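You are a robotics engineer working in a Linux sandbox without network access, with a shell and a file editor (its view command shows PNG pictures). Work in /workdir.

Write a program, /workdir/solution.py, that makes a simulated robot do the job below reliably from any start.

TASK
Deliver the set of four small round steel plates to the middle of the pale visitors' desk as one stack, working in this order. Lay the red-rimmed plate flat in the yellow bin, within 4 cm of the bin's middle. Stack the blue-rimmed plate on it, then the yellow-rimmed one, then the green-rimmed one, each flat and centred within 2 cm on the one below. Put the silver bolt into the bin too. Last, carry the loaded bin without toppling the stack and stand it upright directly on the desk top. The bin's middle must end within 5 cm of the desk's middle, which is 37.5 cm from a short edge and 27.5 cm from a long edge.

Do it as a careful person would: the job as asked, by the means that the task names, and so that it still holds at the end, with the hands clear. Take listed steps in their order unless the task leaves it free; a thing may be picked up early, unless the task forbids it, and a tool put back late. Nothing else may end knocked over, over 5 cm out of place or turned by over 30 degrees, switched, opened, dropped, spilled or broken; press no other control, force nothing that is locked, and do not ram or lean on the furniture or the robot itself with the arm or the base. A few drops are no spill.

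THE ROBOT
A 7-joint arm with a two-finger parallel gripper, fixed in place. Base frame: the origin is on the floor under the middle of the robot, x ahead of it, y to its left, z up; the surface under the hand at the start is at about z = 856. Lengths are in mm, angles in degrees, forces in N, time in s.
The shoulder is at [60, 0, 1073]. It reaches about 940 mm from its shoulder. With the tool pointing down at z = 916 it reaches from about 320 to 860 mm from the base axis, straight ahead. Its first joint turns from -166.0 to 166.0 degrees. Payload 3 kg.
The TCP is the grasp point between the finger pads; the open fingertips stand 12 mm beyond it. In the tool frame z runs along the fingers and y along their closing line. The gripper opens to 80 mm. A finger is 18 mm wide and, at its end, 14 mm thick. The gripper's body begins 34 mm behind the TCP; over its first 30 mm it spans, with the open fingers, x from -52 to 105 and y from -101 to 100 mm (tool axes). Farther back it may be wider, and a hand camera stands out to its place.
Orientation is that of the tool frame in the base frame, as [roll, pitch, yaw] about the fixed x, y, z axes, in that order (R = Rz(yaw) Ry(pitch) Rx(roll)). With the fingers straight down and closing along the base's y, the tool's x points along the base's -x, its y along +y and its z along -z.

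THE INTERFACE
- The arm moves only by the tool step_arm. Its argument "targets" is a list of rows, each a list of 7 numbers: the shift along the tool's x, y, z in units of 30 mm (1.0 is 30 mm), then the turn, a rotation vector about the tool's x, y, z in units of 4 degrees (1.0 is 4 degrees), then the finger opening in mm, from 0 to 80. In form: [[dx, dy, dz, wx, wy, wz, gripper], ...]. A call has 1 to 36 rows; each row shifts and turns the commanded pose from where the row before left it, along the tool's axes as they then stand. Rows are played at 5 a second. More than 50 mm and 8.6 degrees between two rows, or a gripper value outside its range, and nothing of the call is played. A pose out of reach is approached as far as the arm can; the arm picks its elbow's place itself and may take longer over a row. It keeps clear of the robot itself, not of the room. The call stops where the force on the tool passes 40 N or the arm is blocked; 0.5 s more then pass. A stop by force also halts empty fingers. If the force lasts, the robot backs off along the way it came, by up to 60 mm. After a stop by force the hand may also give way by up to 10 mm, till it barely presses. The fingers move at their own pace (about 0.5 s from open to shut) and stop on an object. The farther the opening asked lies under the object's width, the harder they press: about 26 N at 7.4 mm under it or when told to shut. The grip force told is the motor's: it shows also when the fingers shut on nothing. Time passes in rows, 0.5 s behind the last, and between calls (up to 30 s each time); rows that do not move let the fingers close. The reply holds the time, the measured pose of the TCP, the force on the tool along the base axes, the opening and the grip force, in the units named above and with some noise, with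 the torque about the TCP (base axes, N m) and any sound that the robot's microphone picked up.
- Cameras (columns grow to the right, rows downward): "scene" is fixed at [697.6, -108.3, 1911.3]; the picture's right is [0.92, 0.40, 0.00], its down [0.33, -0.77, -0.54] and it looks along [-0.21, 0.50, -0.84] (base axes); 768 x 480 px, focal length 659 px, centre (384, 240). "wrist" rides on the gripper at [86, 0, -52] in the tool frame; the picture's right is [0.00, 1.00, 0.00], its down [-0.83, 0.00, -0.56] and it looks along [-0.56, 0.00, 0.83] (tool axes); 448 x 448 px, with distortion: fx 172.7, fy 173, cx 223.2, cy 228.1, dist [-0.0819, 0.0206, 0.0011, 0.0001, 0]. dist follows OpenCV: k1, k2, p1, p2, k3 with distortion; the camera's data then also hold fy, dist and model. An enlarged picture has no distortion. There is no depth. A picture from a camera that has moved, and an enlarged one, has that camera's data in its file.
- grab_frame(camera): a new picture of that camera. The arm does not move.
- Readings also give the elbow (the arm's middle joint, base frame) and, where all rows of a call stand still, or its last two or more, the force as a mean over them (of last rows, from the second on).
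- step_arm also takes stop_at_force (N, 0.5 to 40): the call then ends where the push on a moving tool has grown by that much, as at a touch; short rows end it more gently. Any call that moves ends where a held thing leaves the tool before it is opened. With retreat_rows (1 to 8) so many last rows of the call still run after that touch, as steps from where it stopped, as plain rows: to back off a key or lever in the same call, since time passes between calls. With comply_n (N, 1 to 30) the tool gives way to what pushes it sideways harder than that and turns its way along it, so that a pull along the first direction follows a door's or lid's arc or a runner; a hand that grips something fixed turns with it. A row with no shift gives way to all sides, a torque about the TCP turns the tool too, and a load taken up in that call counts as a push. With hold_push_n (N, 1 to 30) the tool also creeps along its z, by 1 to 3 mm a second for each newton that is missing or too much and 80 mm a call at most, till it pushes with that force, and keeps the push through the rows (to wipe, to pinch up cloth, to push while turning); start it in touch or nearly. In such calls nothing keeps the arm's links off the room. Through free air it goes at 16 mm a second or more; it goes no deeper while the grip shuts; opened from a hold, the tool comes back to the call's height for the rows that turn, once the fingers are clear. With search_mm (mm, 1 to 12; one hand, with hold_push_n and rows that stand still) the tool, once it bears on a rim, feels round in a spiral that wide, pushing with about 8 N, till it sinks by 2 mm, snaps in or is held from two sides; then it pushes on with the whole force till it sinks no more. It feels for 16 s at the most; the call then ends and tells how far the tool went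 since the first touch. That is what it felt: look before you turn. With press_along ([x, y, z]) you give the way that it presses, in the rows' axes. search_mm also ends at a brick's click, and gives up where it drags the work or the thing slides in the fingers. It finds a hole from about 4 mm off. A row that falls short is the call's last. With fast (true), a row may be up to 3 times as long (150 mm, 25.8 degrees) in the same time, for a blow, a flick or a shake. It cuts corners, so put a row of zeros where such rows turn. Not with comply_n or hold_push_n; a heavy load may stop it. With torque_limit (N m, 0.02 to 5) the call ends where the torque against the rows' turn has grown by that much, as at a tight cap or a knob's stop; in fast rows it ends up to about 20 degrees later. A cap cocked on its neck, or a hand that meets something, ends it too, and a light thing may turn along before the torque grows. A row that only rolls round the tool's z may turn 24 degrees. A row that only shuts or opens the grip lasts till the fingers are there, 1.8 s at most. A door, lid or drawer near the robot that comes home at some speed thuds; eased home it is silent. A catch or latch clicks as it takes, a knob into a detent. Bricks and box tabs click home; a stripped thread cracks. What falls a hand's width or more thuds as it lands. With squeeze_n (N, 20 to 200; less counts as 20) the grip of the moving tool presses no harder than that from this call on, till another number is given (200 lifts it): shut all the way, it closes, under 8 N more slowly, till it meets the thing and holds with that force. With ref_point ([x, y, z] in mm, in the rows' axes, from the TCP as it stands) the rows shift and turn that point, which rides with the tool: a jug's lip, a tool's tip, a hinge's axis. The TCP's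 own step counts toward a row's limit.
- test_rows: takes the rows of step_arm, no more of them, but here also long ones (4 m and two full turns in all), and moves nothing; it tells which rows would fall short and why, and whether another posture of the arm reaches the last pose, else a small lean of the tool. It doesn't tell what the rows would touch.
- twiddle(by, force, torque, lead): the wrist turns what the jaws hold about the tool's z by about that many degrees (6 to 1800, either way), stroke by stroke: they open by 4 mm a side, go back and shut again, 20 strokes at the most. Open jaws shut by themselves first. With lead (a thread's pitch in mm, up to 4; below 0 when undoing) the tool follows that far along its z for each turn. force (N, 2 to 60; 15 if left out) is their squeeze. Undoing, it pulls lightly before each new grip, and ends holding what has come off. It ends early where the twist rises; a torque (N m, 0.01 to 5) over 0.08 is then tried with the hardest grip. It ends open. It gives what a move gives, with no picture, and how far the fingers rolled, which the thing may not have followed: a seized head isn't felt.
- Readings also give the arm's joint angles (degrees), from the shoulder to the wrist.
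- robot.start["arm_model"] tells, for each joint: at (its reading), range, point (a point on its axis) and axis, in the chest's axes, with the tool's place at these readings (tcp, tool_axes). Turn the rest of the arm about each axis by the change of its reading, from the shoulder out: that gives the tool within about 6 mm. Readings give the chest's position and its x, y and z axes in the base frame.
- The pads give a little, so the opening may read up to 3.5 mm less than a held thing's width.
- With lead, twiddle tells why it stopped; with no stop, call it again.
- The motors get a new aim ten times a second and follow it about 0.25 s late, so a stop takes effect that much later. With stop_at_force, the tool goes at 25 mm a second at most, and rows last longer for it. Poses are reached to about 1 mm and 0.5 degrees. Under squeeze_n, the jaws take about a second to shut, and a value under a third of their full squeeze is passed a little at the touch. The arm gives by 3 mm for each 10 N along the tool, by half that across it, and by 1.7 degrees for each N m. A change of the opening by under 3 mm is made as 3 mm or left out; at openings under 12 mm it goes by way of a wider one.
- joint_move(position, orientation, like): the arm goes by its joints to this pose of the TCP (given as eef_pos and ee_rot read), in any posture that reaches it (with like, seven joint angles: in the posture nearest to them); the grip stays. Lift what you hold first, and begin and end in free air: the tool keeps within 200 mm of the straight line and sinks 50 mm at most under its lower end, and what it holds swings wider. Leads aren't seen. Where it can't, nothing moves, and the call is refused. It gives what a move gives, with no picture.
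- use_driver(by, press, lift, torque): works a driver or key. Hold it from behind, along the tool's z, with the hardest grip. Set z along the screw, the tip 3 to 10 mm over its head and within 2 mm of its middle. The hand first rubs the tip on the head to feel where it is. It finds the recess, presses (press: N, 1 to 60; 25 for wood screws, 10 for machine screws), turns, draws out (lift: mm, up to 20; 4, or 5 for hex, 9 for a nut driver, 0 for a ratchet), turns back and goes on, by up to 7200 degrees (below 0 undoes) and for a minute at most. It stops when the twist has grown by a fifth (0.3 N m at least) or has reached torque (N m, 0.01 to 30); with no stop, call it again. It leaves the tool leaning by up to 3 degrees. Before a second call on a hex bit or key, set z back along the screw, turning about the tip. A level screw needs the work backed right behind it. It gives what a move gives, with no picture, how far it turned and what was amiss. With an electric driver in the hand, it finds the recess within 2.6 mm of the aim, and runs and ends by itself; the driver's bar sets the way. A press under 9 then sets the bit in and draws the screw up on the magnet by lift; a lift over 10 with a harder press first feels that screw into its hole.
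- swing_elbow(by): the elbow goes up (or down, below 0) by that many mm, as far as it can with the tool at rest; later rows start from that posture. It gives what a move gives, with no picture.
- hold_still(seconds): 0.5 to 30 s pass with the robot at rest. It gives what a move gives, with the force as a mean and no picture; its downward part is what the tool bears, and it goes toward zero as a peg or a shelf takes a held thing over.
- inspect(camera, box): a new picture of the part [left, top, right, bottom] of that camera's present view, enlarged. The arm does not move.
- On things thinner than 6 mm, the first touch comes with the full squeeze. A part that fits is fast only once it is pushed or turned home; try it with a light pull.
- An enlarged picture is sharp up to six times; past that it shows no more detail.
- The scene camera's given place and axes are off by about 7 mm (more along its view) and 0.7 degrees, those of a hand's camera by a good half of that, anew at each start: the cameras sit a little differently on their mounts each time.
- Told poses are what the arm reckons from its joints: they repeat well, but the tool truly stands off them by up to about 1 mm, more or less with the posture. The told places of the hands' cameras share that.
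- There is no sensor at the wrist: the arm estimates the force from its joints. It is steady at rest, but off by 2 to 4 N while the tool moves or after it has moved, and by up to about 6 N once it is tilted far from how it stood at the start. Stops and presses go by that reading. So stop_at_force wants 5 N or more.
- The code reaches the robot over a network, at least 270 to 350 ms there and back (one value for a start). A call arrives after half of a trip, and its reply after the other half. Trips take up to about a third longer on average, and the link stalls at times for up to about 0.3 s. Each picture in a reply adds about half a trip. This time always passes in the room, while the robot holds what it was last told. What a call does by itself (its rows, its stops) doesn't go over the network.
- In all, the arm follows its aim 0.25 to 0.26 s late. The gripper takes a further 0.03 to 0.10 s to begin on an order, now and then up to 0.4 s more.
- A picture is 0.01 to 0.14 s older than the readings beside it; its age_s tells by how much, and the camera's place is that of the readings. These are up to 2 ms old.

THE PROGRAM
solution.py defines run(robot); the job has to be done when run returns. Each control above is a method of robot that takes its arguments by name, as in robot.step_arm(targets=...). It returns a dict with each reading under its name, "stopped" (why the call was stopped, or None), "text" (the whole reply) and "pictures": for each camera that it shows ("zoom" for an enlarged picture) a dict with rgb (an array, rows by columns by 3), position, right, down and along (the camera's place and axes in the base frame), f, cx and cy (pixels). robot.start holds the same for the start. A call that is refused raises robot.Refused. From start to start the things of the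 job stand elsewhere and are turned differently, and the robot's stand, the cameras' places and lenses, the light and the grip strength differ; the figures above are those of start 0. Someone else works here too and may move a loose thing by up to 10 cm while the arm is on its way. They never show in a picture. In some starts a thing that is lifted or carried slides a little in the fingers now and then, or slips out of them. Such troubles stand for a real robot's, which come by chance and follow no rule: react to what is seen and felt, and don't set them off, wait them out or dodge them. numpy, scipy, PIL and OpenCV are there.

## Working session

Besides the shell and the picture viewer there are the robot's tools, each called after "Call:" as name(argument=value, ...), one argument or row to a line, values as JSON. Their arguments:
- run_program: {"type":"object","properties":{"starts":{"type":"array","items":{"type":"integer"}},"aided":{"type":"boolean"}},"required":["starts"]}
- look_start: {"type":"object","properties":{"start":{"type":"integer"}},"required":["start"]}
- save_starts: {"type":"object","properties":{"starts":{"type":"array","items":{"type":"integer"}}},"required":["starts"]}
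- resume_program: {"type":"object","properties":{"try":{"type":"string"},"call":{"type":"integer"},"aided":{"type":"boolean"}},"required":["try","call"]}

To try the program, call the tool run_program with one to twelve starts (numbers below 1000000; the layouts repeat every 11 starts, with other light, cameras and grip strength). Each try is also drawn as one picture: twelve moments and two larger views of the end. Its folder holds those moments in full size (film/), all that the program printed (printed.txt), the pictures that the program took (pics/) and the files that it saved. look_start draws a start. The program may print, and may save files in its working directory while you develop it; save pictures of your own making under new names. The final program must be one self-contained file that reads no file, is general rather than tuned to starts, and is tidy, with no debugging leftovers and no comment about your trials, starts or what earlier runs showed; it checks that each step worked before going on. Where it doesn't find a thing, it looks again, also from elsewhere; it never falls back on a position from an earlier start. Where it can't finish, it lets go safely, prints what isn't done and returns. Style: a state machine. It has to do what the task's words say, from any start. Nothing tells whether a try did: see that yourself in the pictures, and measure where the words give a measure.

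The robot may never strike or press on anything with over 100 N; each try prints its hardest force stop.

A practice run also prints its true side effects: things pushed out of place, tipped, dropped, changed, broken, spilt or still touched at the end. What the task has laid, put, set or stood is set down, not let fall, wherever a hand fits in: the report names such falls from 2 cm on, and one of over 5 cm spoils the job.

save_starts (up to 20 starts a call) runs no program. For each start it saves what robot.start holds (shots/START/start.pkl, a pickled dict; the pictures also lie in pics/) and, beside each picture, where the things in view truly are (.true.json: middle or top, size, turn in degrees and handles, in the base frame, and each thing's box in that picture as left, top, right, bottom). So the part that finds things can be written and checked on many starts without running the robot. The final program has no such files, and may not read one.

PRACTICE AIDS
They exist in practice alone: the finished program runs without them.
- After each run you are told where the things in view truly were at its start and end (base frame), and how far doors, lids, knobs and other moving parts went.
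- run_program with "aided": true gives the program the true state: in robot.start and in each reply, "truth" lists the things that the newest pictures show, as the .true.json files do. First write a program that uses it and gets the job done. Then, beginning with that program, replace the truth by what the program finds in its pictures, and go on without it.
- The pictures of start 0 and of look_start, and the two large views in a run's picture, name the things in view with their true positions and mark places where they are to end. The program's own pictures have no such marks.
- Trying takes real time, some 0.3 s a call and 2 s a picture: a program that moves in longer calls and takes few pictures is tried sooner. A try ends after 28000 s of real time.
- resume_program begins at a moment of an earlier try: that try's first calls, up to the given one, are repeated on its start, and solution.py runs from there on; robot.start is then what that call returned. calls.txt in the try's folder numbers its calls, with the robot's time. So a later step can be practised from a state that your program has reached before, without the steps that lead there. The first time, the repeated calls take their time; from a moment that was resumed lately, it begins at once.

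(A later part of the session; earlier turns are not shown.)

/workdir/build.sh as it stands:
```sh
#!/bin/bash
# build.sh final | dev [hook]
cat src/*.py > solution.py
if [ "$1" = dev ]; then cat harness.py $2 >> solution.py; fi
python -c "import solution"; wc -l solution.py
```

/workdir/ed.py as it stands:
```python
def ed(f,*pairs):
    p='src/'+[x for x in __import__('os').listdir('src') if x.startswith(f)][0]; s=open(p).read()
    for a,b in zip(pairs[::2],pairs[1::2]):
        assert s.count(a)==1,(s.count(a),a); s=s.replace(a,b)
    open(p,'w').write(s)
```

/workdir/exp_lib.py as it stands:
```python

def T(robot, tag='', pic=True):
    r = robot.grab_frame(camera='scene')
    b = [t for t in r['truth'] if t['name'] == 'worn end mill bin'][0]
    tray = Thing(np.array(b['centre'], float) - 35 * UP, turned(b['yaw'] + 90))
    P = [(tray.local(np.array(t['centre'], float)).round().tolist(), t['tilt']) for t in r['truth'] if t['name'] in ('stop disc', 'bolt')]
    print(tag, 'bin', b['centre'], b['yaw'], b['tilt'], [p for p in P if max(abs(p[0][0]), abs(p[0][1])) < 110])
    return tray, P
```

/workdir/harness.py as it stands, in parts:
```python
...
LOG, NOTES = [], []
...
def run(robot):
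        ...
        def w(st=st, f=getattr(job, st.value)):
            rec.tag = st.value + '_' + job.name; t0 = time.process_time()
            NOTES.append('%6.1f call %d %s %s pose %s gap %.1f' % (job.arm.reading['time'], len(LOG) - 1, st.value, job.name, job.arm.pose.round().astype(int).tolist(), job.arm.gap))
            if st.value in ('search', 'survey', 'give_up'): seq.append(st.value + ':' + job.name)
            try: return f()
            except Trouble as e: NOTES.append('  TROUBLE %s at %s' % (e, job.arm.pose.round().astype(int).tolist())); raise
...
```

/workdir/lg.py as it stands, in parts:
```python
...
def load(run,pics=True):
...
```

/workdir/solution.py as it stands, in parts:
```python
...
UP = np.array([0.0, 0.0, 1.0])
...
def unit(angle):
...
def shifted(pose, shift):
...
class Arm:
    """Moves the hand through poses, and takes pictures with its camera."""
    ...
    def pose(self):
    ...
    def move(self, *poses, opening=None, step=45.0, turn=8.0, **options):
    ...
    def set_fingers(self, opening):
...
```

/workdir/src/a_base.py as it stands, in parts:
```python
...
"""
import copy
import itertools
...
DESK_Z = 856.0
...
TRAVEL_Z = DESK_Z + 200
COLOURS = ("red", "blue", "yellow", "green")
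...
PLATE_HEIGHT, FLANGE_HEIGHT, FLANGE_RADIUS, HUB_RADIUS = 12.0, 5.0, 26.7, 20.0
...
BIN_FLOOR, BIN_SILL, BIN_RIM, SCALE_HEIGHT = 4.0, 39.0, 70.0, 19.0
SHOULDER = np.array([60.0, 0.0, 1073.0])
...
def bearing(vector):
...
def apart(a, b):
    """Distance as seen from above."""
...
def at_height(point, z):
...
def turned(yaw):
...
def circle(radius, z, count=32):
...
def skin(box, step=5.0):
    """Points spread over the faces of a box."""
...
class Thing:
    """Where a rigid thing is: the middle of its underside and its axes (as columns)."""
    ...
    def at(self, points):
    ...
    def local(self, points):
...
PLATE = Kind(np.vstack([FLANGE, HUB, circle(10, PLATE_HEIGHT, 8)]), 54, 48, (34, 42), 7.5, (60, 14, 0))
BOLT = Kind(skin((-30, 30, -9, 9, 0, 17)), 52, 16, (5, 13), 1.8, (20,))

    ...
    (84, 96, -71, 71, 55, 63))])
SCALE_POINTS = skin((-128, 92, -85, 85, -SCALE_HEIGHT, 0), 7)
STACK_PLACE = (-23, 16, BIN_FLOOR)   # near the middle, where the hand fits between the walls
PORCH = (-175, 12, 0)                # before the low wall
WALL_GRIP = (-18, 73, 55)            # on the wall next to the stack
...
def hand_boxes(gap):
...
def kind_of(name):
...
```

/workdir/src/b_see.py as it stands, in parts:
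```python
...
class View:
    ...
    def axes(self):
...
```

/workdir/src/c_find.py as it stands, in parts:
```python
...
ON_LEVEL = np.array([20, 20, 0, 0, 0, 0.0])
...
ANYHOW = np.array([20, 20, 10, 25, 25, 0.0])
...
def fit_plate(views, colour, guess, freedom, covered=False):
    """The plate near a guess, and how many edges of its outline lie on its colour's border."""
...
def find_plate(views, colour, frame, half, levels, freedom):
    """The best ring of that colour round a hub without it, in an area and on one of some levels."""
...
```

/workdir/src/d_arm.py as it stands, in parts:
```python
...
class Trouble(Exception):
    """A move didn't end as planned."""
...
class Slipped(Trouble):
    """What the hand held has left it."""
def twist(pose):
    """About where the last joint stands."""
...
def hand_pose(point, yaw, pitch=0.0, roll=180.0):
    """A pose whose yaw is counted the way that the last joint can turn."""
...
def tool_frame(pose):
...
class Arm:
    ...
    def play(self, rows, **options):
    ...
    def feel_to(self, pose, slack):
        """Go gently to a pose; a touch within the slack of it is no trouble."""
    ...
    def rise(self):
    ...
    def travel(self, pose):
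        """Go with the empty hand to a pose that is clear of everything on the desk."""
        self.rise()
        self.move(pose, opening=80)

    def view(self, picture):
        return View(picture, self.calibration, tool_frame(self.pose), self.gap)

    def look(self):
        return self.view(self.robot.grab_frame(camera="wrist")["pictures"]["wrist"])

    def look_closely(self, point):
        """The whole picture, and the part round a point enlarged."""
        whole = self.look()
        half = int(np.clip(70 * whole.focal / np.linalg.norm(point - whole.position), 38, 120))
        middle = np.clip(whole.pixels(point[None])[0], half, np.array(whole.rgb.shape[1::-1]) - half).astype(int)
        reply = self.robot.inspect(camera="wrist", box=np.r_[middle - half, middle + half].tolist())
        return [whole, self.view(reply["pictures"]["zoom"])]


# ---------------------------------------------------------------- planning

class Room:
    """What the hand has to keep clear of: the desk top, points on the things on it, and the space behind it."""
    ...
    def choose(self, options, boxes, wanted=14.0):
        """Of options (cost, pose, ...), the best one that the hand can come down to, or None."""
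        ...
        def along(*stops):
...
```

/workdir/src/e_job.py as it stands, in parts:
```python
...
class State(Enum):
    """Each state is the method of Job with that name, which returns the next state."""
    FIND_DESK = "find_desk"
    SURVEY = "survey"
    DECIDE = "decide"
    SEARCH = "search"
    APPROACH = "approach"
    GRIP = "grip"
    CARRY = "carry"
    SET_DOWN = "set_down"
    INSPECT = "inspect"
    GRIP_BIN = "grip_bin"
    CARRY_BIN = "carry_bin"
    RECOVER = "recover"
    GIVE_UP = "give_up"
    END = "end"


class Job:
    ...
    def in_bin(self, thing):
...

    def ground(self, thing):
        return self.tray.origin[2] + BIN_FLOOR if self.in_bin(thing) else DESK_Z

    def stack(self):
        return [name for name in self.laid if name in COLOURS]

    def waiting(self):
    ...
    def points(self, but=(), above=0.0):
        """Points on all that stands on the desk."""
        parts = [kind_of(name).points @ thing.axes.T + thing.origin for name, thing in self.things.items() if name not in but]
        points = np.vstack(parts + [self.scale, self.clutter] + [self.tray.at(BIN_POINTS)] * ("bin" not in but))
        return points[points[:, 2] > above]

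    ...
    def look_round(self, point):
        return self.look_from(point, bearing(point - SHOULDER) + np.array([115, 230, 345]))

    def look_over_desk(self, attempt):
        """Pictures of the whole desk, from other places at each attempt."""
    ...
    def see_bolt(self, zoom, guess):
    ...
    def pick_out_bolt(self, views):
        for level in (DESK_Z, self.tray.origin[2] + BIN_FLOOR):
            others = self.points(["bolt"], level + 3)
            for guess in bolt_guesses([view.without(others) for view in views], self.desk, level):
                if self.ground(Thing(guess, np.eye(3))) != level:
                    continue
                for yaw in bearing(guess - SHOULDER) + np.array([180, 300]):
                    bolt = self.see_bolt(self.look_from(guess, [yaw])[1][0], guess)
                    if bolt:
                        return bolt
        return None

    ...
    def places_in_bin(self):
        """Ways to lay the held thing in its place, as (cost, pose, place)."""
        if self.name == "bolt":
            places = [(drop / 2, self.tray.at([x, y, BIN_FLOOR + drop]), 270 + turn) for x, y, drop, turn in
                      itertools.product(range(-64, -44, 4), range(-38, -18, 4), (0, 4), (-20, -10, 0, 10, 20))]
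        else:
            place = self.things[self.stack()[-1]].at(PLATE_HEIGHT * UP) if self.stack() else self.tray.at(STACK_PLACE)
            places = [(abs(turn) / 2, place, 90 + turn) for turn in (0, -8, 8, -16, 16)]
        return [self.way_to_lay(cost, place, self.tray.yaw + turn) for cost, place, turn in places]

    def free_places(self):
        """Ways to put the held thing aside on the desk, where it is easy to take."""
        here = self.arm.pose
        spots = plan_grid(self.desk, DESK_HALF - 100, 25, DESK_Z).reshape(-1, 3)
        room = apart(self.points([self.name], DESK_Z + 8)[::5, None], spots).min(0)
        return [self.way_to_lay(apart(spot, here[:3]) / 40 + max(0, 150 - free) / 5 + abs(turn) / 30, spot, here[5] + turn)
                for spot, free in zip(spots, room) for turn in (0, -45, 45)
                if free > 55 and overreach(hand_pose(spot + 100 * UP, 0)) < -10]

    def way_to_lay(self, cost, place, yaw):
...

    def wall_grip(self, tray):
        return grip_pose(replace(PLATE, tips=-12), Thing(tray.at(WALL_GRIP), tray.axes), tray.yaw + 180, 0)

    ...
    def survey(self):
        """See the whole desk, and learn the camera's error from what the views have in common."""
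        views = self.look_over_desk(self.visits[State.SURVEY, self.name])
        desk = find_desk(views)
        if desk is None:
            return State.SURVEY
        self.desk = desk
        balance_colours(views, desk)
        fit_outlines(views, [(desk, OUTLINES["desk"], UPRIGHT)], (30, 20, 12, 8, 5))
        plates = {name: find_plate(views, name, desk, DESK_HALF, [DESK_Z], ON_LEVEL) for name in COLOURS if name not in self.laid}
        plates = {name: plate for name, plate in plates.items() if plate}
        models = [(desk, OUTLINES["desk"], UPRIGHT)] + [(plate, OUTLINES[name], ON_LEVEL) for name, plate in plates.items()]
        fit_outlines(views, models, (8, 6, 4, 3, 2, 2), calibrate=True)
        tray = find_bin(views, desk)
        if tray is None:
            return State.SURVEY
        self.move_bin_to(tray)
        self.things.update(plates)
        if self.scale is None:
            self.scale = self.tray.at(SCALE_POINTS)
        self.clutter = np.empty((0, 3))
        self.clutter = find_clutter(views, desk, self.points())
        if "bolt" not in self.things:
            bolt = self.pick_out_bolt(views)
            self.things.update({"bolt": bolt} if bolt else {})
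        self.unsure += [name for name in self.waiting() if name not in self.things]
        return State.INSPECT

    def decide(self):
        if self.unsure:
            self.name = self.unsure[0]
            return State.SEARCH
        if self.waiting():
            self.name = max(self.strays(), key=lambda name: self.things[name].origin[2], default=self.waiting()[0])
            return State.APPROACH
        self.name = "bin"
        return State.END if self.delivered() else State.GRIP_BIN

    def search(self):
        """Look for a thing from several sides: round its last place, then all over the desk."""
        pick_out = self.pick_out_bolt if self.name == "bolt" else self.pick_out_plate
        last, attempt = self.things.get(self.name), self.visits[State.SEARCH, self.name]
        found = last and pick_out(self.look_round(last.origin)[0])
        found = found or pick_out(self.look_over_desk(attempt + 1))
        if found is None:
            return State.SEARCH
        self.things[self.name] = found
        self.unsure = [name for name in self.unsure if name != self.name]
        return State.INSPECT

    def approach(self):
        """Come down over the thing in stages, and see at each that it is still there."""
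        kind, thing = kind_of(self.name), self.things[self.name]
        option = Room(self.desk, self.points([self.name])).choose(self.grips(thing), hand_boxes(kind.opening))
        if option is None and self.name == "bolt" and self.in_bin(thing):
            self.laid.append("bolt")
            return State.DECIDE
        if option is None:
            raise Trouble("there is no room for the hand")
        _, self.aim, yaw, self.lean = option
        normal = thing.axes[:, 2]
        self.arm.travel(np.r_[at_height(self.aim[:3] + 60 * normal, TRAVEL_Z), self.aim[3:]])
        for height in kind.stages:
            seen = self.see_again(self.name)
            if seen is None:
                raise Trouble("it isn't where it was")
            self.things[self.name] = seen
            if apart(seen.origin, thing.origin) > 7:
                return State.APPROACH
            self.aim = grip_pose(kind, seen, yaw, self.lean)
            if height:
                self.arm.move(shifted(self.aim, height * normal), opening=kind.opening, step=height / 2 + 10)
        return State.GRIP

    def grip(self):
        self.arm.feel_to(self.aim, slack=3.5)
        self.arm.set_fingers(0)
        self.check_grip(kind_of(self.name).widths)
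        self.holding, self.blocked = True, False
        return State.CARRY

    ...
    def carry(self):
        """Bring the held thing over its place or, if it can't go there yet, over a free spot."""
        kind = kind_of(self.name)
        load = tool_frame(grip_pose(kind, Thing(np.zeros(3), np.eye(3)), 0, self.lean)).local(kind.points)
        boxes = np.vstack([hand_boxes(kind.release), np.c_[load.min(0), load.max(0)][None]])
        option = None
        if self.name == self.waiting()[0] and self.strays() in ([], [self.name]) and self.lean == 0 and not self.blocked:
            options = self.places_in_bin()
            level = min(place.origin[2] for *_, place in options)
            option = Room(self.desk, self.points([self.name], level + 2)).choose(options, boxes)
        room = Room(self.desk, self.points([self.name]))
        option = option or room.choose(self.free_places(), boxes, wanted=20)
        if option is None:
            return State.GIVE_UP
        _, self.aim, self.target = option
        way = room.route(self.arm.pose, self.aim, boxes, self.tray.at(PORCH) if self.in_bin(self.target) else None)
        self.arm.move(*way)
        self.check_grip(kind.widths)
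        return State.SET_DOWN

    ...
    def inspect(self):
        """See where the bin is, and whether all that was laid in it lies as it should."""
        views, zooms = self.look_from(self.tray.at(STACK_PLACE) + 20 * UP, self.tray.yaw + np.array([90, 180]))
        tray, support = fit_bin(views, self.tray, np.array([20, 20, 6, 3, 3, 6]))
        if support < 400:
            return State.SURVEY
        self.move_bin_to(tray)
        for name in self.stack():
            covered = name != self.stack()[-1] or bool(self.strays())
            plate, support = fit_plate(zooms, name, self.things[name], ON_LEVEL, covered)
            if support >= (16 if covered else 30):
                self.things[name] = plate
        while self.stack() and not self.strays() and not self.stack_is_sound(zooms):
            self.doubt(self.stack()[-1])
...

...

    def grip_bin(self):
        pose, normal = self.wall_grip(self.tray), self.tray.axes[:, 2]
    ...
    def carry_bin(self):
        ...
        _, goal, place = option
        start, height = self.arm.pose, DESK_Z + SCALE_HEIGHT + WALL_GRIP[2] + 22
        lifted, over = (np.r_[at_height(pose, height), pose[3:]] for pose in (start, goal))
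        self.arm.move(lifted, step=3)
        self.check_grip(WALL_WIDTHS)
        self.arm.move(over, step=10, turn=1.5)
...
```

```bash
cd /workdir && grep -h "carry_bin" runs/013_start{22,1,19}/notes.txt; cat > exp3.py <<'E'
def run(robot):
    arm = Arm(robot); arm.opening = 0; start = arm.pose
    def show(tag):
        r = robot.grab_frame(camera='scene'); b = [t for t in r['truth'] if t['name'] == 'worn end mill bin'][0]
        print(tag, arm.pose.round(1), b['centre'], b['tilt'], b['foot_top_z'], arm.reading['force'], arm.reading['torque'], arm.reading['grasp_force'])
    for h in (4, 8, 12, 22):
        arm.move(shifted(start, h * UP), step=3); show(h)
    arm.reading = robot.hold_still(seconds=8); show('held')
    arm.move(shifted(start, 22 * UP + 100 * unit(135)), step=10); show('moved')
    arm.move(shifted(start, 22 * UP), step=10); show('back')
    arm.move(start, step=3); arm.set_fingers(20)
E
cat src/*.py exp_lib.py exp3.py > solution.py
```

```text
 201.7 call 113 carry_bin bin pose [646, 410, 930, 181, 0, 225] gap 3.1
 287.5 call 161 carry_bin bin pose [606, 380, 931, 181, 0, 225] gap 3.1
 288.5 call 164 carry_bin bin pose [692, 292, 930, 181, 0, 225] gap 3.1
```

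Call:
resume_program(
  try="013_start22",
  call=113,
  aided=true,
)

```text
start 22: the program ran to its end; ended at 229 s after 16 calls; force stops 0; side effects: none; picture: runs/017_start22/film.png
truly, at the start (base frame, mm): stop disc middle [349.0, 530.0, 862.0], turned -151.0 degrees; mill bin top [709.0, 371.0, 879.0], turned -45.0 degrees; stop disc middle [515.0, 582.0, 862.0], turned -4.0 degrees; stop disc middle [413.0, 246.0, 862.0], turned -5.0 degrees; stop disc middle [496.0, 282.0, 862.0], turned 147.0 degrees; bolt middle [431.0, 438.0, 865.0], turned 142.0 degrees; worn end mill bin middle [709.0, 371.0, 910.0], turned -45.0 degrees; visitor counter top [537.0, 519.0, 856.0], turned -64.0 degrees; potted plant middle [282.0, 633.0, 933.0], turned -45.0 degrees
truly, at the end (base frame, mm): stop disc middle [681.0, 369.0, 884.0], turned 59.0 degrees; mill bin top [708.0, 372.0, 878.0], turned -45.0 degrees; stop disc middle [680.0, 370.0, 896.0], turned -4.0 degrees; stop disc middle [681.0, 370.0, 908.0], turned -6.0 degrees; stop disc middle [681.0, 371.0, 920.0], turned 127.0 degrees; bolt middle [689.0, 312.0, 887.0], turned 133.0 degrees; worn end mill bin middle [707.0, 372.0, 909.0], turned -45.0 degrees; visitor counter top [537.0, 519.0, 856.0], turned -64.0 degrees; bench scale middle [696.0, 358.0, 865.0], turned -45.0 degrees; bench scale tare button middle [674.0, 258.0, 873.0], slid to 2.0 (shut 0.0, open 2.0); leaflet box middle [575.0, 780.0, 886.0], turned -64.0 degrees; potted plant middle [282.0, 633.0, 933.0], turned -45.0 degrees
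truly, parts that move: bench scale tare button slides from 0 (shut) to 2 (open) mm: 0.2 at the start, -0 to 2 on the way, 2 at the end
4 [6.454e+02 4.101e+02 9.330e+02 1.803e+02 1.000e-01 2.249e+02] [708.0, 371.0, 911.0] 1 [874.0, 948.0] [1.2, -0.1, -1.9] [-0.32, -0.19, 0.0] 36.0
8 [ 6.452e+02  4.110e+02  9.363e+02  1.801e+02 -2.000e-01  2.248e+02] [708.0, 372.0, 913.0] 3 [874.0, 951.0] [0.2, -0.5, -3.8] [0.02, 0.33, -0.16] 36.0
12 [ 6.465e+02  4.102e+02  9.413e+02  1.800e+02 -1.000e-01  2.247e+02] [708.0, 371.0, 917.0] 3 [878.0, 956.0] [0.4, -0.5, -5.5] [0.23, 0.31, -0.21] 35.9
22 [6.455e+02 4.105e+02 9.540e+02 1.813e+02 2.000e-01 2.248e+02] [708.0, 371.0, 931.0] 2 [894.0, 969.0] [-0.6, -1.2, -5.6] [0.3, 0.29, -0.02] 36.3
held [6.456e+02 4.105e+02 9.541e+02 1.813e+02 2.000e-01 2.248e+02] [708.0, 371.0, 931.0] 2 [894.0, 969.0] [-0.6, -1.0, -5.5] [0.27, 0.27, -0.02] 36.1
moved [ 5.756e+02  4.818e+02  9.514e+02  1.811e+02 -1.000e-01  2.248e+02] [638.0, 442.0, 928.0] 2 [890.0, 966.0] [-1.1, -1.5, -5.6] [0.32, 0.1, -0.08] 35.7
back [6.456e+02 4.103e+02 9.512e+02 1.806e+02 3.000e-01 2.248e+02] [708.0, 371.0, 928.0] 2 [890.0, 966.0] [-0.6, 0.2, -6.5] [0.12, 0.24, -0.11] 35.8
```

```bash
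cd /workdir && python - <<'E'
from ed import ed
ed('a','(5, 13), 1.8, (20,))','(5, 13), 3.0, (20,))',
'''SCALE_POINTS = skin((-128, 92, -85, 85, -SCALE_HEIGHT, 0), 7)
''','''SCALE_BOX = (-128, 92, -85, 85, -SCALE_HEIGHT, 0)   # under the bin, as that first stands
''',
'''PORCH = (-175, 12, 0) ''','''SIDING = (-40, -36, BIN_FLOOR)       # where the hand can take a plate beside the stack
PORCH = (-175, 12, 0) ''')
ed('d','''        self.rise()
        self.move(pose, opening=80)
''','''        self.rise()
        self.move(pose, opening=80)
        if abs(self.reading["joint angles"][2]) > 35:
            self.centre_elbow()

    def centre_elbow(self):
        """Bring the elbow back over the line from the shoulder to the hand, which keeps its pose."""
        pose, joints = self.pose, self.reading["joint angles"]
        like = [float(bearing(pose[:3] - SHOULDER)), joints[1], 0, joints[3], 0, joints[5], float(twist(pose))]
        with contextlib.suppress(self.robot.Refused):
            self.reading = self.robot.joint_move(position=self.reading["eef_pos"], orientation=self.reading["ee_rot"],
                                                 like=like)

    def wipe(self, shift):
        """Press on what the fingertips touch, and slide them along."""
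        count = int(np.linalg.norm(shift) / 2.5) + 1
        still = [0, 0, 0, 0, 0, 0, self.opening]
        self.play([still] * 4 + [[*shift @ tool_frame(self.pose).axes / 30 / count, *still[3:]]] * count, hold_push_n=8)
''')
ed('a','import copy','import contextlib\nimport copy')
ed('e','''    GRIP = "grip"
''','''    DRAG = "drag"
    GRIP = "grip"
''',
'''    def ground(self, thing):
        return self.tray.origin[2] + BIN_FLOOR if self.in_bin(thing) else DESK_Z
''','''    def ground(self, thing):
        if self.in_bin(thing):
            return self.tray.origin[2] + BIN_FLOOR
        x, y, _ = self.scale.local(thing.origin)
        return DESK_Z + SCALE_HEIGHT * (SCALE_BOX[0] < x < SCALE_BOX[1] and SCALE_BOX[2] < y < SCALE_BOX[3])
''',
'parts + [self.scale, self.clutter]','parts + [self.scale.at(skin(SCALE_BOX, 7)), self.clutter]',
'''        if self.scale is None:
            self.scale = self.tray.at(SCALE_POINTS)
''','''        self.scale = self.scale or self.tray
''',
'np.array([115, 230, 345]))\n\n    def look_over','np.array([120, 220, 320]))\n\n    def look_over',
'for level in (DESK_Z, self.tray.origin[2] + BIN_FLOOR):','for level in (DESK_Z, self.tray.origin[2] + BIN_FLOOR, DESK_Z + SCALE_HEIGHT):',
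'''            places = [(drop / 2, self.tray.at([x, y, BIN_FLOOR + drop]), 270 + turn) for x, y, drop, turn in
                      itertools.product(range(-64, -44, 4), range(-38, -18, 4), (0, 4), (-20, -10, 0, 10, 20))]
''','''            spots = [*itertools.product(range(-64, -44, 4), range(-38, -18, 4), (0, 4), (-20, -10, 0, 10, 20)),
                     *itertools.product(range(-60, 61, 10), range(-50, 51, 10), (10, 19), (-45, 0, 45, 90))]
            places = [(drop ** 2 / 8, self.tray.at([x, y, BIN_FLOOR + drop]), 270 + turn) for x, y, drop, turn in spots]
''',
'''    def wall_grip(self, tray):''','''    def presses(self, plate):
        """Ways to set the shut fingertips on a plate's hub, as (cost, pose)."""
        spots = np.vstack([PLATE_HEIGHT * UP, circle(10, PLATE_HEIGHT, 6), circle(18, PLATE_HEIGHT, 12)])
        options = []
        for spot, turn, roll in itertools.product(spots, range(0, 180, 15), (0, -8, 8, -15, 15)):
            pose = hand_pose(plate.at(spot), self.tray.yaw + 90 + turn, roll=180 + roll)
            pose = shifted(pose, 14 * unit(abs(roll))[1] * UP - 12 * tool_frame(pose).axes[:, 2])
            options.append((np.linalg.norm(spot[:2]) / 4 + abs(roll) / 3 + turn / 90, pose))
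        return options

    def drag_ends(self, plate):
        """Where one short drag could bring a plate, the best first: toward free ground, round other plates."""
        others = np.reshape([self.things[name].origin for name in COLOURS if name in self.things and name != self.name], (-1, 3))
        ends = plate.origin + np.vstack([circle(length, 0, 24) for length in (12, 24, 36)])
        if self.in_bin(plate):
            goal = self.tray.at(SIDING if apart(others, self.tray.origin).min(initial=999) < 90 else STACK_PLACE)
            ends = self.tray.at(np.clip(self.tray.local(ends), (-68, -43, 0), (68, 43, 99)))
        else:
            goal = min(self.free_places(plate.origin), key=lambda option: option[0])[2].origin

        def overlap(point):
            return np.maximum(0, 2 * FLANGE_RADIUS - apart(others, point)).sum()

        return sorted(ends, key=lambda end: apart(end, goal) + overlap(end) + overlap((end + plate.origin) / 2))[:20]

    def wall_grip(self, tray):''',
'''    def free_places(self):
        """Ways to put the held thing aside on the desk, where it is easy to take."""
        here = self.arm.pose
''','''    def free_places(self, near):
        """Ways to put the thing in hand aside on the desk, where it is easy to take."""
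''',
'''        return [self.way_to_lay(apart(spot, here[:3]) / 40 + max(0, 150 - free) / 5 + abs(turn) / 30, spot, here[5] + turn)
''','''        yaw = self.arm.pose[5]
        return [self.way_to_lay(apart(spot, near) / 40 + max(0, 150 - free) / 5 + abs(turn) / 30, spot, yaw + turn)
''',
'room.choose(self.free_places(), boxes','room.choose(self.free_places(self.arm.pose[:3]), boxes',
'''    def decide(self):
        if self.unsure:
''','''    def decide(self):
        if self.tray.tilt > 0:
            self.name = "bin"
            return State.GRIP_BIN
        if self.unsure:
''',
'''        self.unsure = [name for name in self.unsure if name != self.name]
''','''        self.unsure = [name for name in self.unsure if name != self.name]
        if self.name == "bolt" and self.in_bin(found):
            self.laid.append("bolt")
''',
'''        if option is None and self.name == "bolt" and self.in_bin(thing):
            self.laid.append("bolt")
            return State.DECIDE
        if option is None:
            raise Trouble("there is no room for the hand")
''','''        if option is None:
            return State.SEARCH if self.name == "bolt" else State.DRAG
''',
'''    def grip(self):
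''','''    def drag(self):
        """Slide a plate that the fingers can't get round to where they can."""
        plate = self.things[self.name]
        points, presses = self.points([self.name]), self.presses(plate)
        for end in self.drag_ends(plate):
            shift = at_height(end - plate.origin, 0)
            sinking = (plate.origin[2] - self.ground(plate)) * UP * (plate.tilt > 0)
            option = Room(self.desk, np.vstack([points, points - shift + sinking])).choose(presses, hand_boxes(0), wanted=6)
            if option:
                break
        else:
            raise Trouble("there is no room for the hand")
        pose = option[1]
        self.arm.travel(np.r_[at_height(pose, TRAVEL_Z), pose[3:]])
        self.arm.move(shifted(pose, 25 * UP), opening=0, step=25)
        self.arm.feel_to(shifted(pose, -5 * UP), slack=25)
        self.arm.wipe(shift)
        self.arm.move(shifted(self.arm.pose, 30 * UP), step=10)
        self.things[self.name] = replace(plate, origin=plate.origin + shift)
        return State.SEARCH

    def grip(self):
''',
'''            option = Room(self.desk, self.points([self.name], level + 2)).choose(options, boxes)
''','''            option = Room(self.desk, self.points([self.name], level + 2)).choose(options, boxes)
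            if option is None and self.stack():
                self.laid.remove(self.stack()[-1])
''')
s=open('src/e_job.py').read()
a=s.index('        for name in self.stack():\n            covered'); b=s.index('    def grip_bin')
s=s[:a]+'''        if self.tray.tilt > 0:
            return State.DECIDE
        self.measure_stack(zooms)
        self.judge_stack()
        if "bolt" in self.laid:
            guess = self.things["bolt"].origin
            bolt = self.see_bolt(self.arm.look_closely(guess)[1], guess)
            if bolt and self.in_bin(bolt):
                self.things["bolt"] = bolt
            else:
                self.doubt("bolt")
        return State.DECIDE

    def measure_stack(self, views):
        """Find the stacked plates anew from the top down; one that doesn't show lies under the next."""
        upper = None
        for name in reversed(self.stack()):
            last = self.things[name]
            level = last.origin[2]
            strays = [self.things[stray].origin for stray in self.strays()]
            if upper or any(apart(stray, last.origin) < 50 and stray[2] > level - 8 for stray in strays):
                under = at_height((upper or last).origin, level)
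                guesses = [Thing(place, np.eye(3)) for place in (last.origin, *under + circle(12, 0, 6))]
                plate, support = max((fit_plate(views, name, guess, ON_LEVEL, covered=True) for guess in guesses),
                                     key=lambda fit: fit[1])
                upper = self.things[name] = plate if support >= 14 else Thing(under, np.eye(3))
                continue
            plate = find_plate(views, name, self.tray, (100, 76), [level], ANYHOW)
            if plate and plate.tilt < 7 and abs(plate.origin[2] - level) < 6:
                upper = self.things[name] = fit_plate(views, name, Thing(at_height(plate.origin, level), np.eye(3)), ON_LEVEL)[0]
            else:
                self.doubt(name)

    def judge_stack(self):
        """A plate that lies off the middle of what is below has to be laid anew, and so have those on it."""
        stack = self.stack()
        places = [self.tray.origin] + [self.things[name].origin for name in stack]
        for index, name in enumerate(stack):
            if name != COLOURS[index] or apart(places[index], places[index + 1]) > (14 if index else 36):
                self.laid = [name for name in self.laid if name not in stack[index:]]
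                return

    def doubt(self, name):
        self.laid.remove(name)
        self.unsure.append(name)

'''+s[b:]
open('src/e_job.py','w').write(s)
ed('e','''        start, height = self.arm.pose, DESK_Z + SCALE_HEIGHT + WALL_GRIP[2] + 22
        lifted, over = (np.r_[at_height(pose, height), pose[3:]] for pose in (start, goal))
        self.arm.move(lifted, step=3)
''','''        height = DESK_Z + SCALE_HEIGHT * (self.tray.origin[2] > DESK_Z) + 15
        lifted, over = (self.wall_grip(Thing(at_height(tray.origin, height), turned(tray.yaw))) for tray in (self.tray, place))
        self.arm.move(lifted, step=3, turn=1.5)
''')
E
./build.sh dev
```

```text
1331 solution.py
```

```bash
cd /workdir && python - <<'E'
from ed import ed
ed('e','if name != COLOURS[index] or apart(','if apart(','''        for index, name in enumerate(stack):
            if apart''','''        for index in range(len(stack)):
            if apart''')
E
cat > hook_drop.py <<'E'

DROPS = ('red', 'blue', 'yellow', 'green', 'bolt', 'bin')
ZONE = (-140, -25)
def HOOK(job):
    import random
    arm, play, done = job.arm, job.arm.play, set()
    rec = arm.robot
    def where(tag):
        r = rec.grab_frame(camera='wrist'); T = r.get('truth', [])
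        P = [(t['name'][:1], job.tray.local(np.array(t['centre'], float)).round().astype(int).tolist(), t['tilt']) for t in T if t['name'] in ('stop disc', 'bolt', 'worn end mill bin')]
        s = tag + ' -> ' + ' '.join('%s%d,%d,%d/%d' % (p[0], *p[1], p[2]) for p in P if abs(p[1][0]) < 220 and abs(p[1][1]) < 200 and (tag[:3] == 'bin' or p[0] != 'w'))
        print(s); NOTES.append('  DROP ' + s)
    def hooked(rows, **options):
        name = job.name
        if name in DROPS and name not in done and job.holding and rec.tag.startswith('carry') and len(rows) > 8 and (name == 'bin' or job.in_bin(job.target)):
            if name == 'bin':
                if abs(rows[0][2]) > 0.05: return play(rows, **options)
                k = random.randrange(4, len(rows) - 4); x = k * 10
            else:
                x = random.uniform(*ZONE); f = tool_frame(arm.pose); xs = []
                for r in rows:
                    f = Thing(f.at(np.array(r[:3]) * 30), f.axes @ Rotation.from_rotvec(np.array(r[3:6]) * 4, degrees=True).as_matrix()); xs.append(job.tray.local(f.origin)[0])
                k = max([i for i in range(len(xs)) if xs[i] < x], default=0) + 2
            done.add(name); gap = 14 if name == 'bin' else kind_of(name).release
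            rows = (rows + [[0] * 7] * 3)
            try: play(rows[:k] + [[*r[:6], gap] for r in rows[k:k + 2]])
            except Trouble as e:
                if arm.gap < 1: raise
            arm.move(shifted(arm.pose, 90 * UP), opening=gap); where('%s@%d' % (name, x)); job.holding = True; arm.set_fingers(0)
            raise Slipped('induced')
        return play(rows, **options)
    arm.play = hooked
E
sed -i "s/if st.value in ('search', 'survey', 'give_up'): seq.append(st.value + ':' + job.name)/if st.value in ('search', 'survey', 'give_up', 'drag', 'set_down'): seq.append({'search': '?', 'drag': '~', 'set_down': '_'}.get(st.value, st.value) + job.name[:3])/" harness.py
python - <<'E'
s=open('/workdir/harness.py').read()
s=s.replace("def run(robot):\n    rec","_print = print\ndef print(*a):\n    if 'induced' not in str(a[0]): _print(str(a[0]).replace('; the commanded pose is now the measured one', '').split('; the commanded')[0], *a[1:])\ndef run(robot):\n    rec")
open('/workdir/harness.py','w').write(s)
E
./build.sh dev hook_drop.py
```

```text
1366 solution.py
```

Call:
run_program(
  starts=[15,16,18,21,22],
  aided=true,
)

```text
start 15: the program ran to its end; ended at 514 s after 251 calls; force stops 0; side effects: stop disc tipped; picture: runs/018_start15/film.png
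truly, at the start (base frame, mm): stop disc middle [535.0, 456.0, 862.0], turned -110.0 degrees; mill bin top [669.0, 294.0, 879.0], turned -45.0 degrees; stop disc middle [470.0, 333.0, 862.0], turned 100.0 degrees; stop disc middle [351.0, 348.0, 862.0], turned 3.0 degrees; stop disc middle [470.0, 172.0, 862.0], turned -94.0 degrees; bolt middle [684.0, 489.0, 865.0], turned 77.0 degrees; worn end mill bin middle [669.0, 295.0, 910.0], turned -45.0 degrees; visitor counter top [501.0, 484.0, 856.0], turned -64.0 degrees; potted plant middle [242.0, 556.0, 933.0], turned -45.0 degrees
truly, at the end (base frame, mm): stop disc middle [581.0, 228.0, 899.0], turned -90.0 degrees; mill bin top [670.0, 296.0, 878.0], turned -45.0 degrees; stop disc middle [470.0, 333.0, 862.0], turned 100.0 degrees; stop disc middle [351.0, 348.0, 862.0], turned 3.0 degrees; stop disc middle [470.0, 172.0, 862.0], turned -94.0 degrees; bolt middle [684.0, 489.0, 865.0], turned 77.0 degrees; worn end mill bin middle [670.0, 296.0, 909.0], turned -45.0 degrees; visitor counter top [501.0, 484.0, 856.0], turned -64.0 degrees; bench scale tare button middle [634.0, 182.0, 875.0], slid to -0.0 (shut 0.0, open 2.0); bench scale middle [656.0, 281.0, 865.0], turned -45.0 degrees
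truly, parts that move: bench scale tare button slides from 0 (shut) to 2 (open) mm: 0.2 at the start, -0 to 0.2 on the way, -0 at the end
red@-112 -> s-109,15,24/65 s-115,168,-13/0 b147,129,-10/0
approach (red): it isn't where it was
approach (red): the arm fell short of its aim
search (red): the arm fell short of its aim
approach (red): the arm fell short of its aim
search (red): the arm fell short of its aim
approach (red): the arm fell short of its aim
search (red): the arm fell short of its aim
approach (red): the arm fell short of its aim
search (red): the arm fell short of its aim
approach (red): the arm fell short of its aim
search (red): the arm fell short of its aim
approach (red): the arm fell short of its aim
Not done: the red-rimmed plate isn't stacked; the blue-rimmed plate isn't stacked; the yellow-rimmed plate isn't stacked; the green-rimmed plate isn't stacked; the bolt isn't in the bin; the bin doesn't stand at the desk's middle
514 s ?red ?red ?red ?red ?red ?red ?red ?red ?red ?red ?red ?red give_upred

start 16: the program ran to its end; ended at 775 s after 429 calls; force stops 0; side effects: none; picture: runs/018_start16/film.png
truly, at the start (base frame, mm): stop disc middle [404.0, 520.0, 862.0], turned -50.0 degrees; mill bin top [669.0, 269.0, 879.0], turned -45.0 degrees; stop disc middle [427.0, 340.0, 862.0], turned -24.0 degrees; stop disc middle [470.0, 196.0, 862.0], turned 34.0 degrees; stop disc middle [447.0, 30.0, 862.0], turned 128.0 degrees; bolt middle [561.0, 545.0, 865.0], turned -177.0 degrees; worn end mill bin middle [669.0, 269.0, 910.0], turned -45.0 degrees; visitor counter top [501.0, 413.0, 856.0], turned -64.0 degrees
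truly, at the end (base frame, mm): stop disc middle [495.0, 435.0, 872.0], turned -72.0 degrees; mill bin top [504.0, 415.0, 866.0], turned -44.0 degrees; stop disc middle [427.0, 339.0, 862.0], turned -24.0 degrees; stop disc middle [470.0, 196.0, 862.0], turned 34.0 degrees; stop disc middle [447.0, 30.0, 862.0], turned 128.0 degrees; bolt middle [561.0, 545.0, 865.0], turned -177.0 degrees; worn end mill bin middle [506.0, 416.0, 897.0], turned -44.0 degrees; visitor counter top [501.0, 413.0, 856.0], turned -64.0 degrees; potted plant middle [242.0, 531.0, 933.0], turned -45.0 degrees; bench scale middle [656.0, 256.0, 865.0], turned -45.0 degrees; bench scale tare button middle [634.0, 156.0, 875.0], slid to -0.0 (shut 0.0, open 2.0); leaflet box middle [540.0, 674.0, 886.0], turned -64.0 degrees; bowl of dried flowers middle [285.0, 669.0, 911.0], turned -45.0 degrees
truly, parts that move: bench scale tare button slides from 0 (shut) to 2 (open) mm: 0.2 at the start, -0 to 0.9 on the way, -0 at the end
red@-65 -> s-45,15,10/0 s-195,89,-13/0
bin@140 -> s-52,156,1/6 s-195,89,-13/0 w-9,142,28/6
drag (red): stopped in row 3: the force on the tool changed by as much as was asked
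grip (red): the fingers are 0 mm apart
grip (red): the fingers are 0 mm apart
approach (red): it isn't where it was
approach (red): it isn't where it was
grip (red): the fingers are 0 mm apart
Not done: the red-rimmed plate isn't stacked; the blue-rimmed plate isn't stacked; the yellow-rimmed plate isn't stacked; the green-rimmed plate isn't stacked; the bolt isn't in the bin
774 s ?red surveybin ~red ?red ?red ?red ~red ?red ?red ?red ?red ~red ?red ~red ?red give_upred

start 18: the program ran to its end; ended at 1020 s after 514 calls; force stops 0; side effects: none; picture: runs/018_start18/film.png
truly, at the start (base frame, mm): stop disc middle [411.0, 418.0, 862.0], turned 141.0 degrees; mill bin top [659.0, 284.0, 879.0], turned -45.0 degrees; stop disc middle [501.0, 534.0, 862.0], turned 56.0 degrees; stop disc middle [414.0, 266.0, 862.0], turned 27.0 degrees; stop disc middle [484.0, 181.0, 862.0], turned -127.0 degrees; bolt middle [484.0, 403.0, 865.0], turned -141.0 degrees; worn end mill bin middle [659.0, 285.0, 910.0], turned -45.0 degrees; visitor counter top [501.0, 484.0, 856.0], turned -64.0 degrees; potted plant middle [233.0, 547.0, 933.0], turned -45.0 degrees; bowl of dried flowers middle [276.0, 684.0, 911.0], turned -45.0 degrees
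truly, at the end (base frame, mm): stop disc middle [386.0, 653.0, 862.0], turned -157.0 degrees; mill bin top [507.0, 484.0, 875.0], turned -46.0 degrees; stop disc middle [414.0, 266.0, 862.0], turned 27.0 degrees; stop disc middle [484.0, 181.0, 862.0], turned -127.0 degrees; worn end mill bin middle [509.0, 485.0, 905.0], turned -46.0 degrees; visitor counter top [501.0, 484.0, 856.0], turned -64.0 degrees; potted plant middle [233.0, 547.0, 933.0], turned -45.0 degrees; bowl of dried flowers middle [276.0, 684.0, 911.0], turned -45.0 degrees; leaflet box middle [540.0, 745.0, 886.0], turned -64.0 degrees
truly, parts that move: bench scale tare button slides from 0 (shut) to 2 (open) mm: 0.2 at the start, -0 to 0.2 on the way, -0 at the end
red@-81 -> s-65,14,9/0 s-188,160,-13/0 s-198,50,-13/0
bin@190 -> s-190,160,-13/0 s-200,51,-13/0 w26,199,28/7
carry_bin (bin): the arm fell short of its aim
drag (red): there is no room for the hand
grip (red): the fingers are 0 mm apart
grip (red): the fingers are 0 mm apart
grip (red): the fingers are 0 mm apart
drag (blue): there is no room for the hand
Not done: the red-rimmed plate isn't stacked; the blue-rimmed plate isn't stacked; the yellow-rimmed plate isn't stacked; the green-rimmed plate isn't stacked; the bolt isn't in the bin; the bin doesn't stand at the desk's middle
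1019 s ?red ~red ?red surveybin surveybin ~red ?red ?red ?red ?red ~red ?red _red ~blu ?blu ?blu ?blu ?blu ?blu ?blu ?blu ?blu ?blu ?blu ?blu ?blu give_upblu

start 21: the program ran to its end; ended at 1163 s after 628 calls; force stops 0; side effects: stop disc tipped; stop disc was dropped, not set down; picture: runs/018_start21/film.png
truly, at the start (base frame, mm): stop disc middle [356.0, 632.0, 862.0], turned 59.0 degrees; mill bin top [672.0, 337.0, 879.0], turned -45.0 degrees; stop disc middle [479.0, 391.0, 862.0], turned -97.0 degrees; stop disc middle [407.0, 175.0, 862.0], turned 128.0 degrees; stop disc middle [509.0, 198.0, 862.0], turned -51.0 degrees; bolt middle [417.0, 525.0, 865.0], turned 79.0 degrees; worn end mill bin middle [672.0, 337.0, 910.0], turned -45.0 degrees; visitor counter top [501.0, 484.0, 856.0], turned -64.0 degrees; bench scale tare button middle [637.0, 224.0, 875.0], slid to 0.2 (shut 0.0, open 2.0); bench scale middle [659.0, 324.0, 865.0], turned -45.0 degrees
truly, at the end (base frame, mm): stop disc middle [490.0, 478.0, 875.0], turned 66.0 degrees; mill bin top [500.0, 486.0, 869.0], turned -51.0 degrees; stop disc middle [490.0, 475.0, 887.0], turned 153.0 degrees; stop disc middle [464.0, 301.0, 862.0], turned 80.0 degrees; stop disc middle [509.0, 198.0, 862.0], turned -51.0 degrees; bolt middle [416.0, 523.0, 866.0], turned 73.0 degrees; worn end mill bin middle [502.0, 483.0, 900.0], turned -51.0 degrees; visitor counter top [501.0, 484.0, 856.0], turned -64.0 degrees; potted plant middle [245.0, 600.0, 933.0], turned -45.0 degrees; bench scale middle [658.0, 323.0, 865.0], turned -46.0 degrees; leaflet box middle [540.0, 745.0, 886.0], turned -64.0 degrees; bowl of dried flowers middle [289.0, 737.0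, 911.0], turned -45.0 degrees; bench scale tare button middle [634.0, 223.0, 875.0], slid to -0.0 (shut 0.0, open 2.0)
truly, parts that move: bench scale tare button slides from 0 (shut) to 2 (open) mm: 0.2 at the start, -0 to 1.3 on the way, -0 at the end
carry (red): stopped in row 5: the held thing left the tool
blue@-91 -> s-20,15,9/0 s-69,22,9/0 s-214,15,-13/0
bin@60 -> s-25,86,9/0 s-75,94,9/0 s-214,16,-13/0 w-7,72,34/0
carry (blue): stopped in row 15: the held thing left the tool
yellow@-105 -> s-14,18,9/0 s-15,19,21/0 s-169,46,-13/180 s-208,-59,-13/0
carry_bin (bin): stopped in row 4: the held thing left the tool
carry_bin (bin): the arm fell short of its aim
carry_bin (bin): the arm fell short of its aim
carry_bin (bin): the arm fell short of its aim
carry_bin (bin): the arm fell short of its aim
carry_bin (bin): the arm fell short of its aim
carry_bin (bin): the arm fell short of its aim
carry_bin (bin): the arm fell short of its aim
carry_bin (bin): the arm fell short of its aim
carry_bin (bin): the arm fell short of its aim
carry_bin (bin): the arm fell short of its aim
Not done: the yellow-rimmed plate isn't stacked; the green-rimmed plate isn't stacked; the bolt isn't in the bin; the bin doesn't stand at the desk's middle
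1162 s _red ?red _red ?blu surveybin ~blu ?blu ~blu ?blu ~blu ?blu _blu ?blu _blu ?yel surveybin surveybin surveybin surveybin surveybin surveybin surveybin surveybin surveybin surveybin surveybin give_upbin

start 22: the program ran to its end; ended at 1421 s after 749 calls; force stops 0; side effects: stop disc tipped; picture: runs/018_start22/film.png
truly, at the start (base frame, mm): stop disc middle [349.0, 530.0, 862.0], turned -151.0 degrees; mill bin top [709.0, 371.0, 879.0], turned -45.0 degrees; stop disc middle [515.0, 582.0, 862.0], turned -4.0 degrees; stop disc middle [413.0, 246.0, 862.0], turned -5.0 degrees; stop disc middle [496.0, 282.0, 862.0], turned 147.0 degrees; bolt middle [431.0, 438.0, 865.0], turned 142.0 degrees; worn end mill bin middle [709.0, 371.0, 910.0], turned -45.0 degrees; visitor counter top [537.0, 519.0, 856.0], turned -64.0 degrees; potted plant middle [282.0, 633.0, 933.0], turned -45.0 degrees
truly, at the end (base frame, mm): stop disc middle [526.0, 518.0, 866.0], turned 63.0 degrees; mill bin top [539.0, 521.0, 860.0], turned -47.0 degrees; stop disc middle [526.0, 518.0, 878.0], turned -11.0 degrees; stop disc middle [454.0, 433.0, 873.0], turned -37.0 degrees; stop disc middle [496.0, 282.0, 862.0], turned 147.0 degrees; bolt middle [431.0, 437.0, 865.0], turned 139.0 degrees; worn end mill bin middle [539.0, 521.0, 891.0], turned -47.0 degrees; visitor counter top [537.0, 519.0, 856.0], turned -64.0 degrees; potted plant middle [282.0, 633.0, 933.0], turned -45.0 degrees; bench scale middle [696.0, 358.0, 865.0], turned -45.0 degrees; bench scale tare button middle [674.0, 258.0, 875.0], slid to -0.0 (shut 0.0, open 2.0); bowl of dried flowers middle [325.0, 771.0, 911.0], turned -45.0 degrees; leaflet box middle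 [575.0, 780.0, 886.0], turned -64.0 degrees
truly, parts that move: bench scale tare button slides from 0 (shut) to 2 (open) mm: 0.2 at the start, -0 to 0.2 on the way, -0 at the end
red@-73 -> s-50,15,9/0 s-215,87,-13/0
blue@-89 -> s-22,16,9/0 s-62,17,16/15 s-216,88,-13/0
bin@40 -> s-25,68,9/0 s-66,70,15/14 s-216,88,-13/0 w-4,53,34/0
drag (blue): there is no room for the hand
yellow@-123 -> s-12,8,10/0 s-12,8,22/0 s-122,-4,17/136 s-197,-142,6/0 b-137,16,9/0
approach (yellow): it isn't where it was
approach (yellow): it isn't where it was
approach (yellow): it isn't where it was
drag (yellow): there is no room for the hand
approach (yellow): it isn't where it was
Not done: the yellow-rimmed plate isn't stacked; the green-rimmed plate isn't stacked; the bolt isn't in the bin
1420 s ?red ~red ?red _red ?blu surveybin ~blu ?blu ~blu ?blu ~blu ?blu _blu _blu ?yel ?yel ?yel ?yel ?yel ?yel ?yel ?yel ?yel ?yel ?yel ~yel ?yel give_upyel
```

```bash
cd /workdir && grep -A26 "DROP" runs/018_start15/notes.txt | cut -c1-130; python - <<'E'
from replay import *
L=load('018_start15',False)
n=0
for i,x in enumerate(L):
    t=x[2].get('text','')
    if 'out of reach' in t and n<3: n+=1; print(i,x[0],x[2]['eef_pos'],x[2]['ee_rot'],x[2]['joint angles'],t[t.index('out of reach'):][:220])
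E
python lg.py 018_start15 32-46 4 .6; cp /tmp/t.png /tmp/a.png
```

```text
  DROP red@-112 -> s-109,15,24/65 s-115,168,-13/0 b147,129,-10/0
  TROUBLE induced at [618, 262, 1034, 180, 0, 135]
  54.4 call 29 recover red pose [618, 262, 1034, 180, 0, 135] gap 0.0
  56.7 call 31 search red pose [618, 263, 1055, 180, 0, 135] gap 12.1
    fit_plate ('red', 3, ([577.5, 220.5, 905.3], 0, 16.1), 53)
    fit_plate ('red', 3, ([615.5, 235.6, 902.2], -1, 11.3), 29)
    fit_plate ('red', 3, ([589.8, 256.9, 896.1], 0, 31.5), 28)
    fit_plate ('red', 3, ([577.1, 222.4, 905.5], -2, 18.7), 48)
  83.9 call 49 inspect red pose [612, 209, 1056, 180, 0, 343] gap 79.9
    fit_bin (2, ([670.6, 295.7, 872.3], 45, 0.3), 834)
  95.4 call 55 decide red pose [617, 264, 1056, 180, 0, 225] gap 79.9
  95.4 call 55 approach red pose [617, 264, 1056, 180, 0, 225] gap 79.9
    fit_plate ('red', 1, ([576.6, 223.2, 905.5], -2, 18.7), 29)
    fit_plate ('red', 1, ([576.7, 223.7, 905.5], -2, 18.7), 34)
    fit_plate ('red', 1, ([574.0, 221.3, 905.5], -2, 18.7), 23)
    fit_plate ('red', 1, ([580.0, 226.5, 905.5], 0, 0.0), 12)
    fit_plate ('red', 1, ([594.9, 268.6, 905.5], 0, 0.0), 10)
    fit_plate ('red', 1, ([558.8, 213.9, 905.5], 0, 0.0), 21)
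  TROUBLE it isn't where it was at [568, 217, 937, 183, 18, 225]
 102.2 call 61 recover red pose [568, 217, 937, 183, 18, 225] gap 54.0
 104.5 call 62 search red pose [568, 217, 1057, 183, 18, 226] gap 54.0
    fit_plate ('red', 3, ([583.3, 228.8, 897.0], -16, 58.4), 115)
    fit_plate ('red', 3, ([590.8, 246.9, 855.6], -1, 14.7), 34)
    fit_plate ('red', 3, ([614.8, 232.5, 896.4], 1, 22.5), 30)
    fit_plate ('red', 3, ([584.8, 230.8, 896.3], -21, 65.6), 130)
 133.2 call 80 inspect red pose [616, 219, 1056, 180, 0, 344] gap 79.9
    fit_bin (2, ([670.6, 295.6, 872.4], 45, 0.4), 838)
90 step_arm:approach_red [533.1, 180.9, 1025.6] [-161.5, -63.9, 23.9] [103.8, -39.3, -93.3, 160.4, -14.8, -32.9, -208.7] out of reach, approached as far as the arm can: row 2 (row 2: joint 6, 7 at its end (1 is at the shoulder); short by 33.0 mm and 1.0 degrees)
joints allow a turn about the tool's z of: [360.0, 0.0]
chest position: [0.0, 
92 step_arm:search_red [534.3, 182.2, 1057.6] [-161.7, -61.1, 15.0] [96.9, -31.6, -76.3, 161.0, 6.8, -33.1, -208.6] out of reach, approached as far as the arm can: row 2 (row 2: joint 6, 7 at its end (1 is at the shoulder); short by 3.0 mm and 3.0 degrees)
joints allow a turn about the tool's z of: [340.0, -20.0]
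chest position: [0.0,
122 step_arm:approach_red [533.3, 179.2, 1023.9] [-160.4, -64.0, 23.1] [103.8, -39.8, -94.2, 160.4, -16.3, -32.8, -208.1] out of reach, approached as far as the arm can: row 2 (row 2: joint 6, 7 at its end (1 is at the shoulder); short by 32.0 mm and 0.0 degrees)
joints allow a turn about the tool's z of: [360.0, 0.0]
chest position: [0.0, 
```

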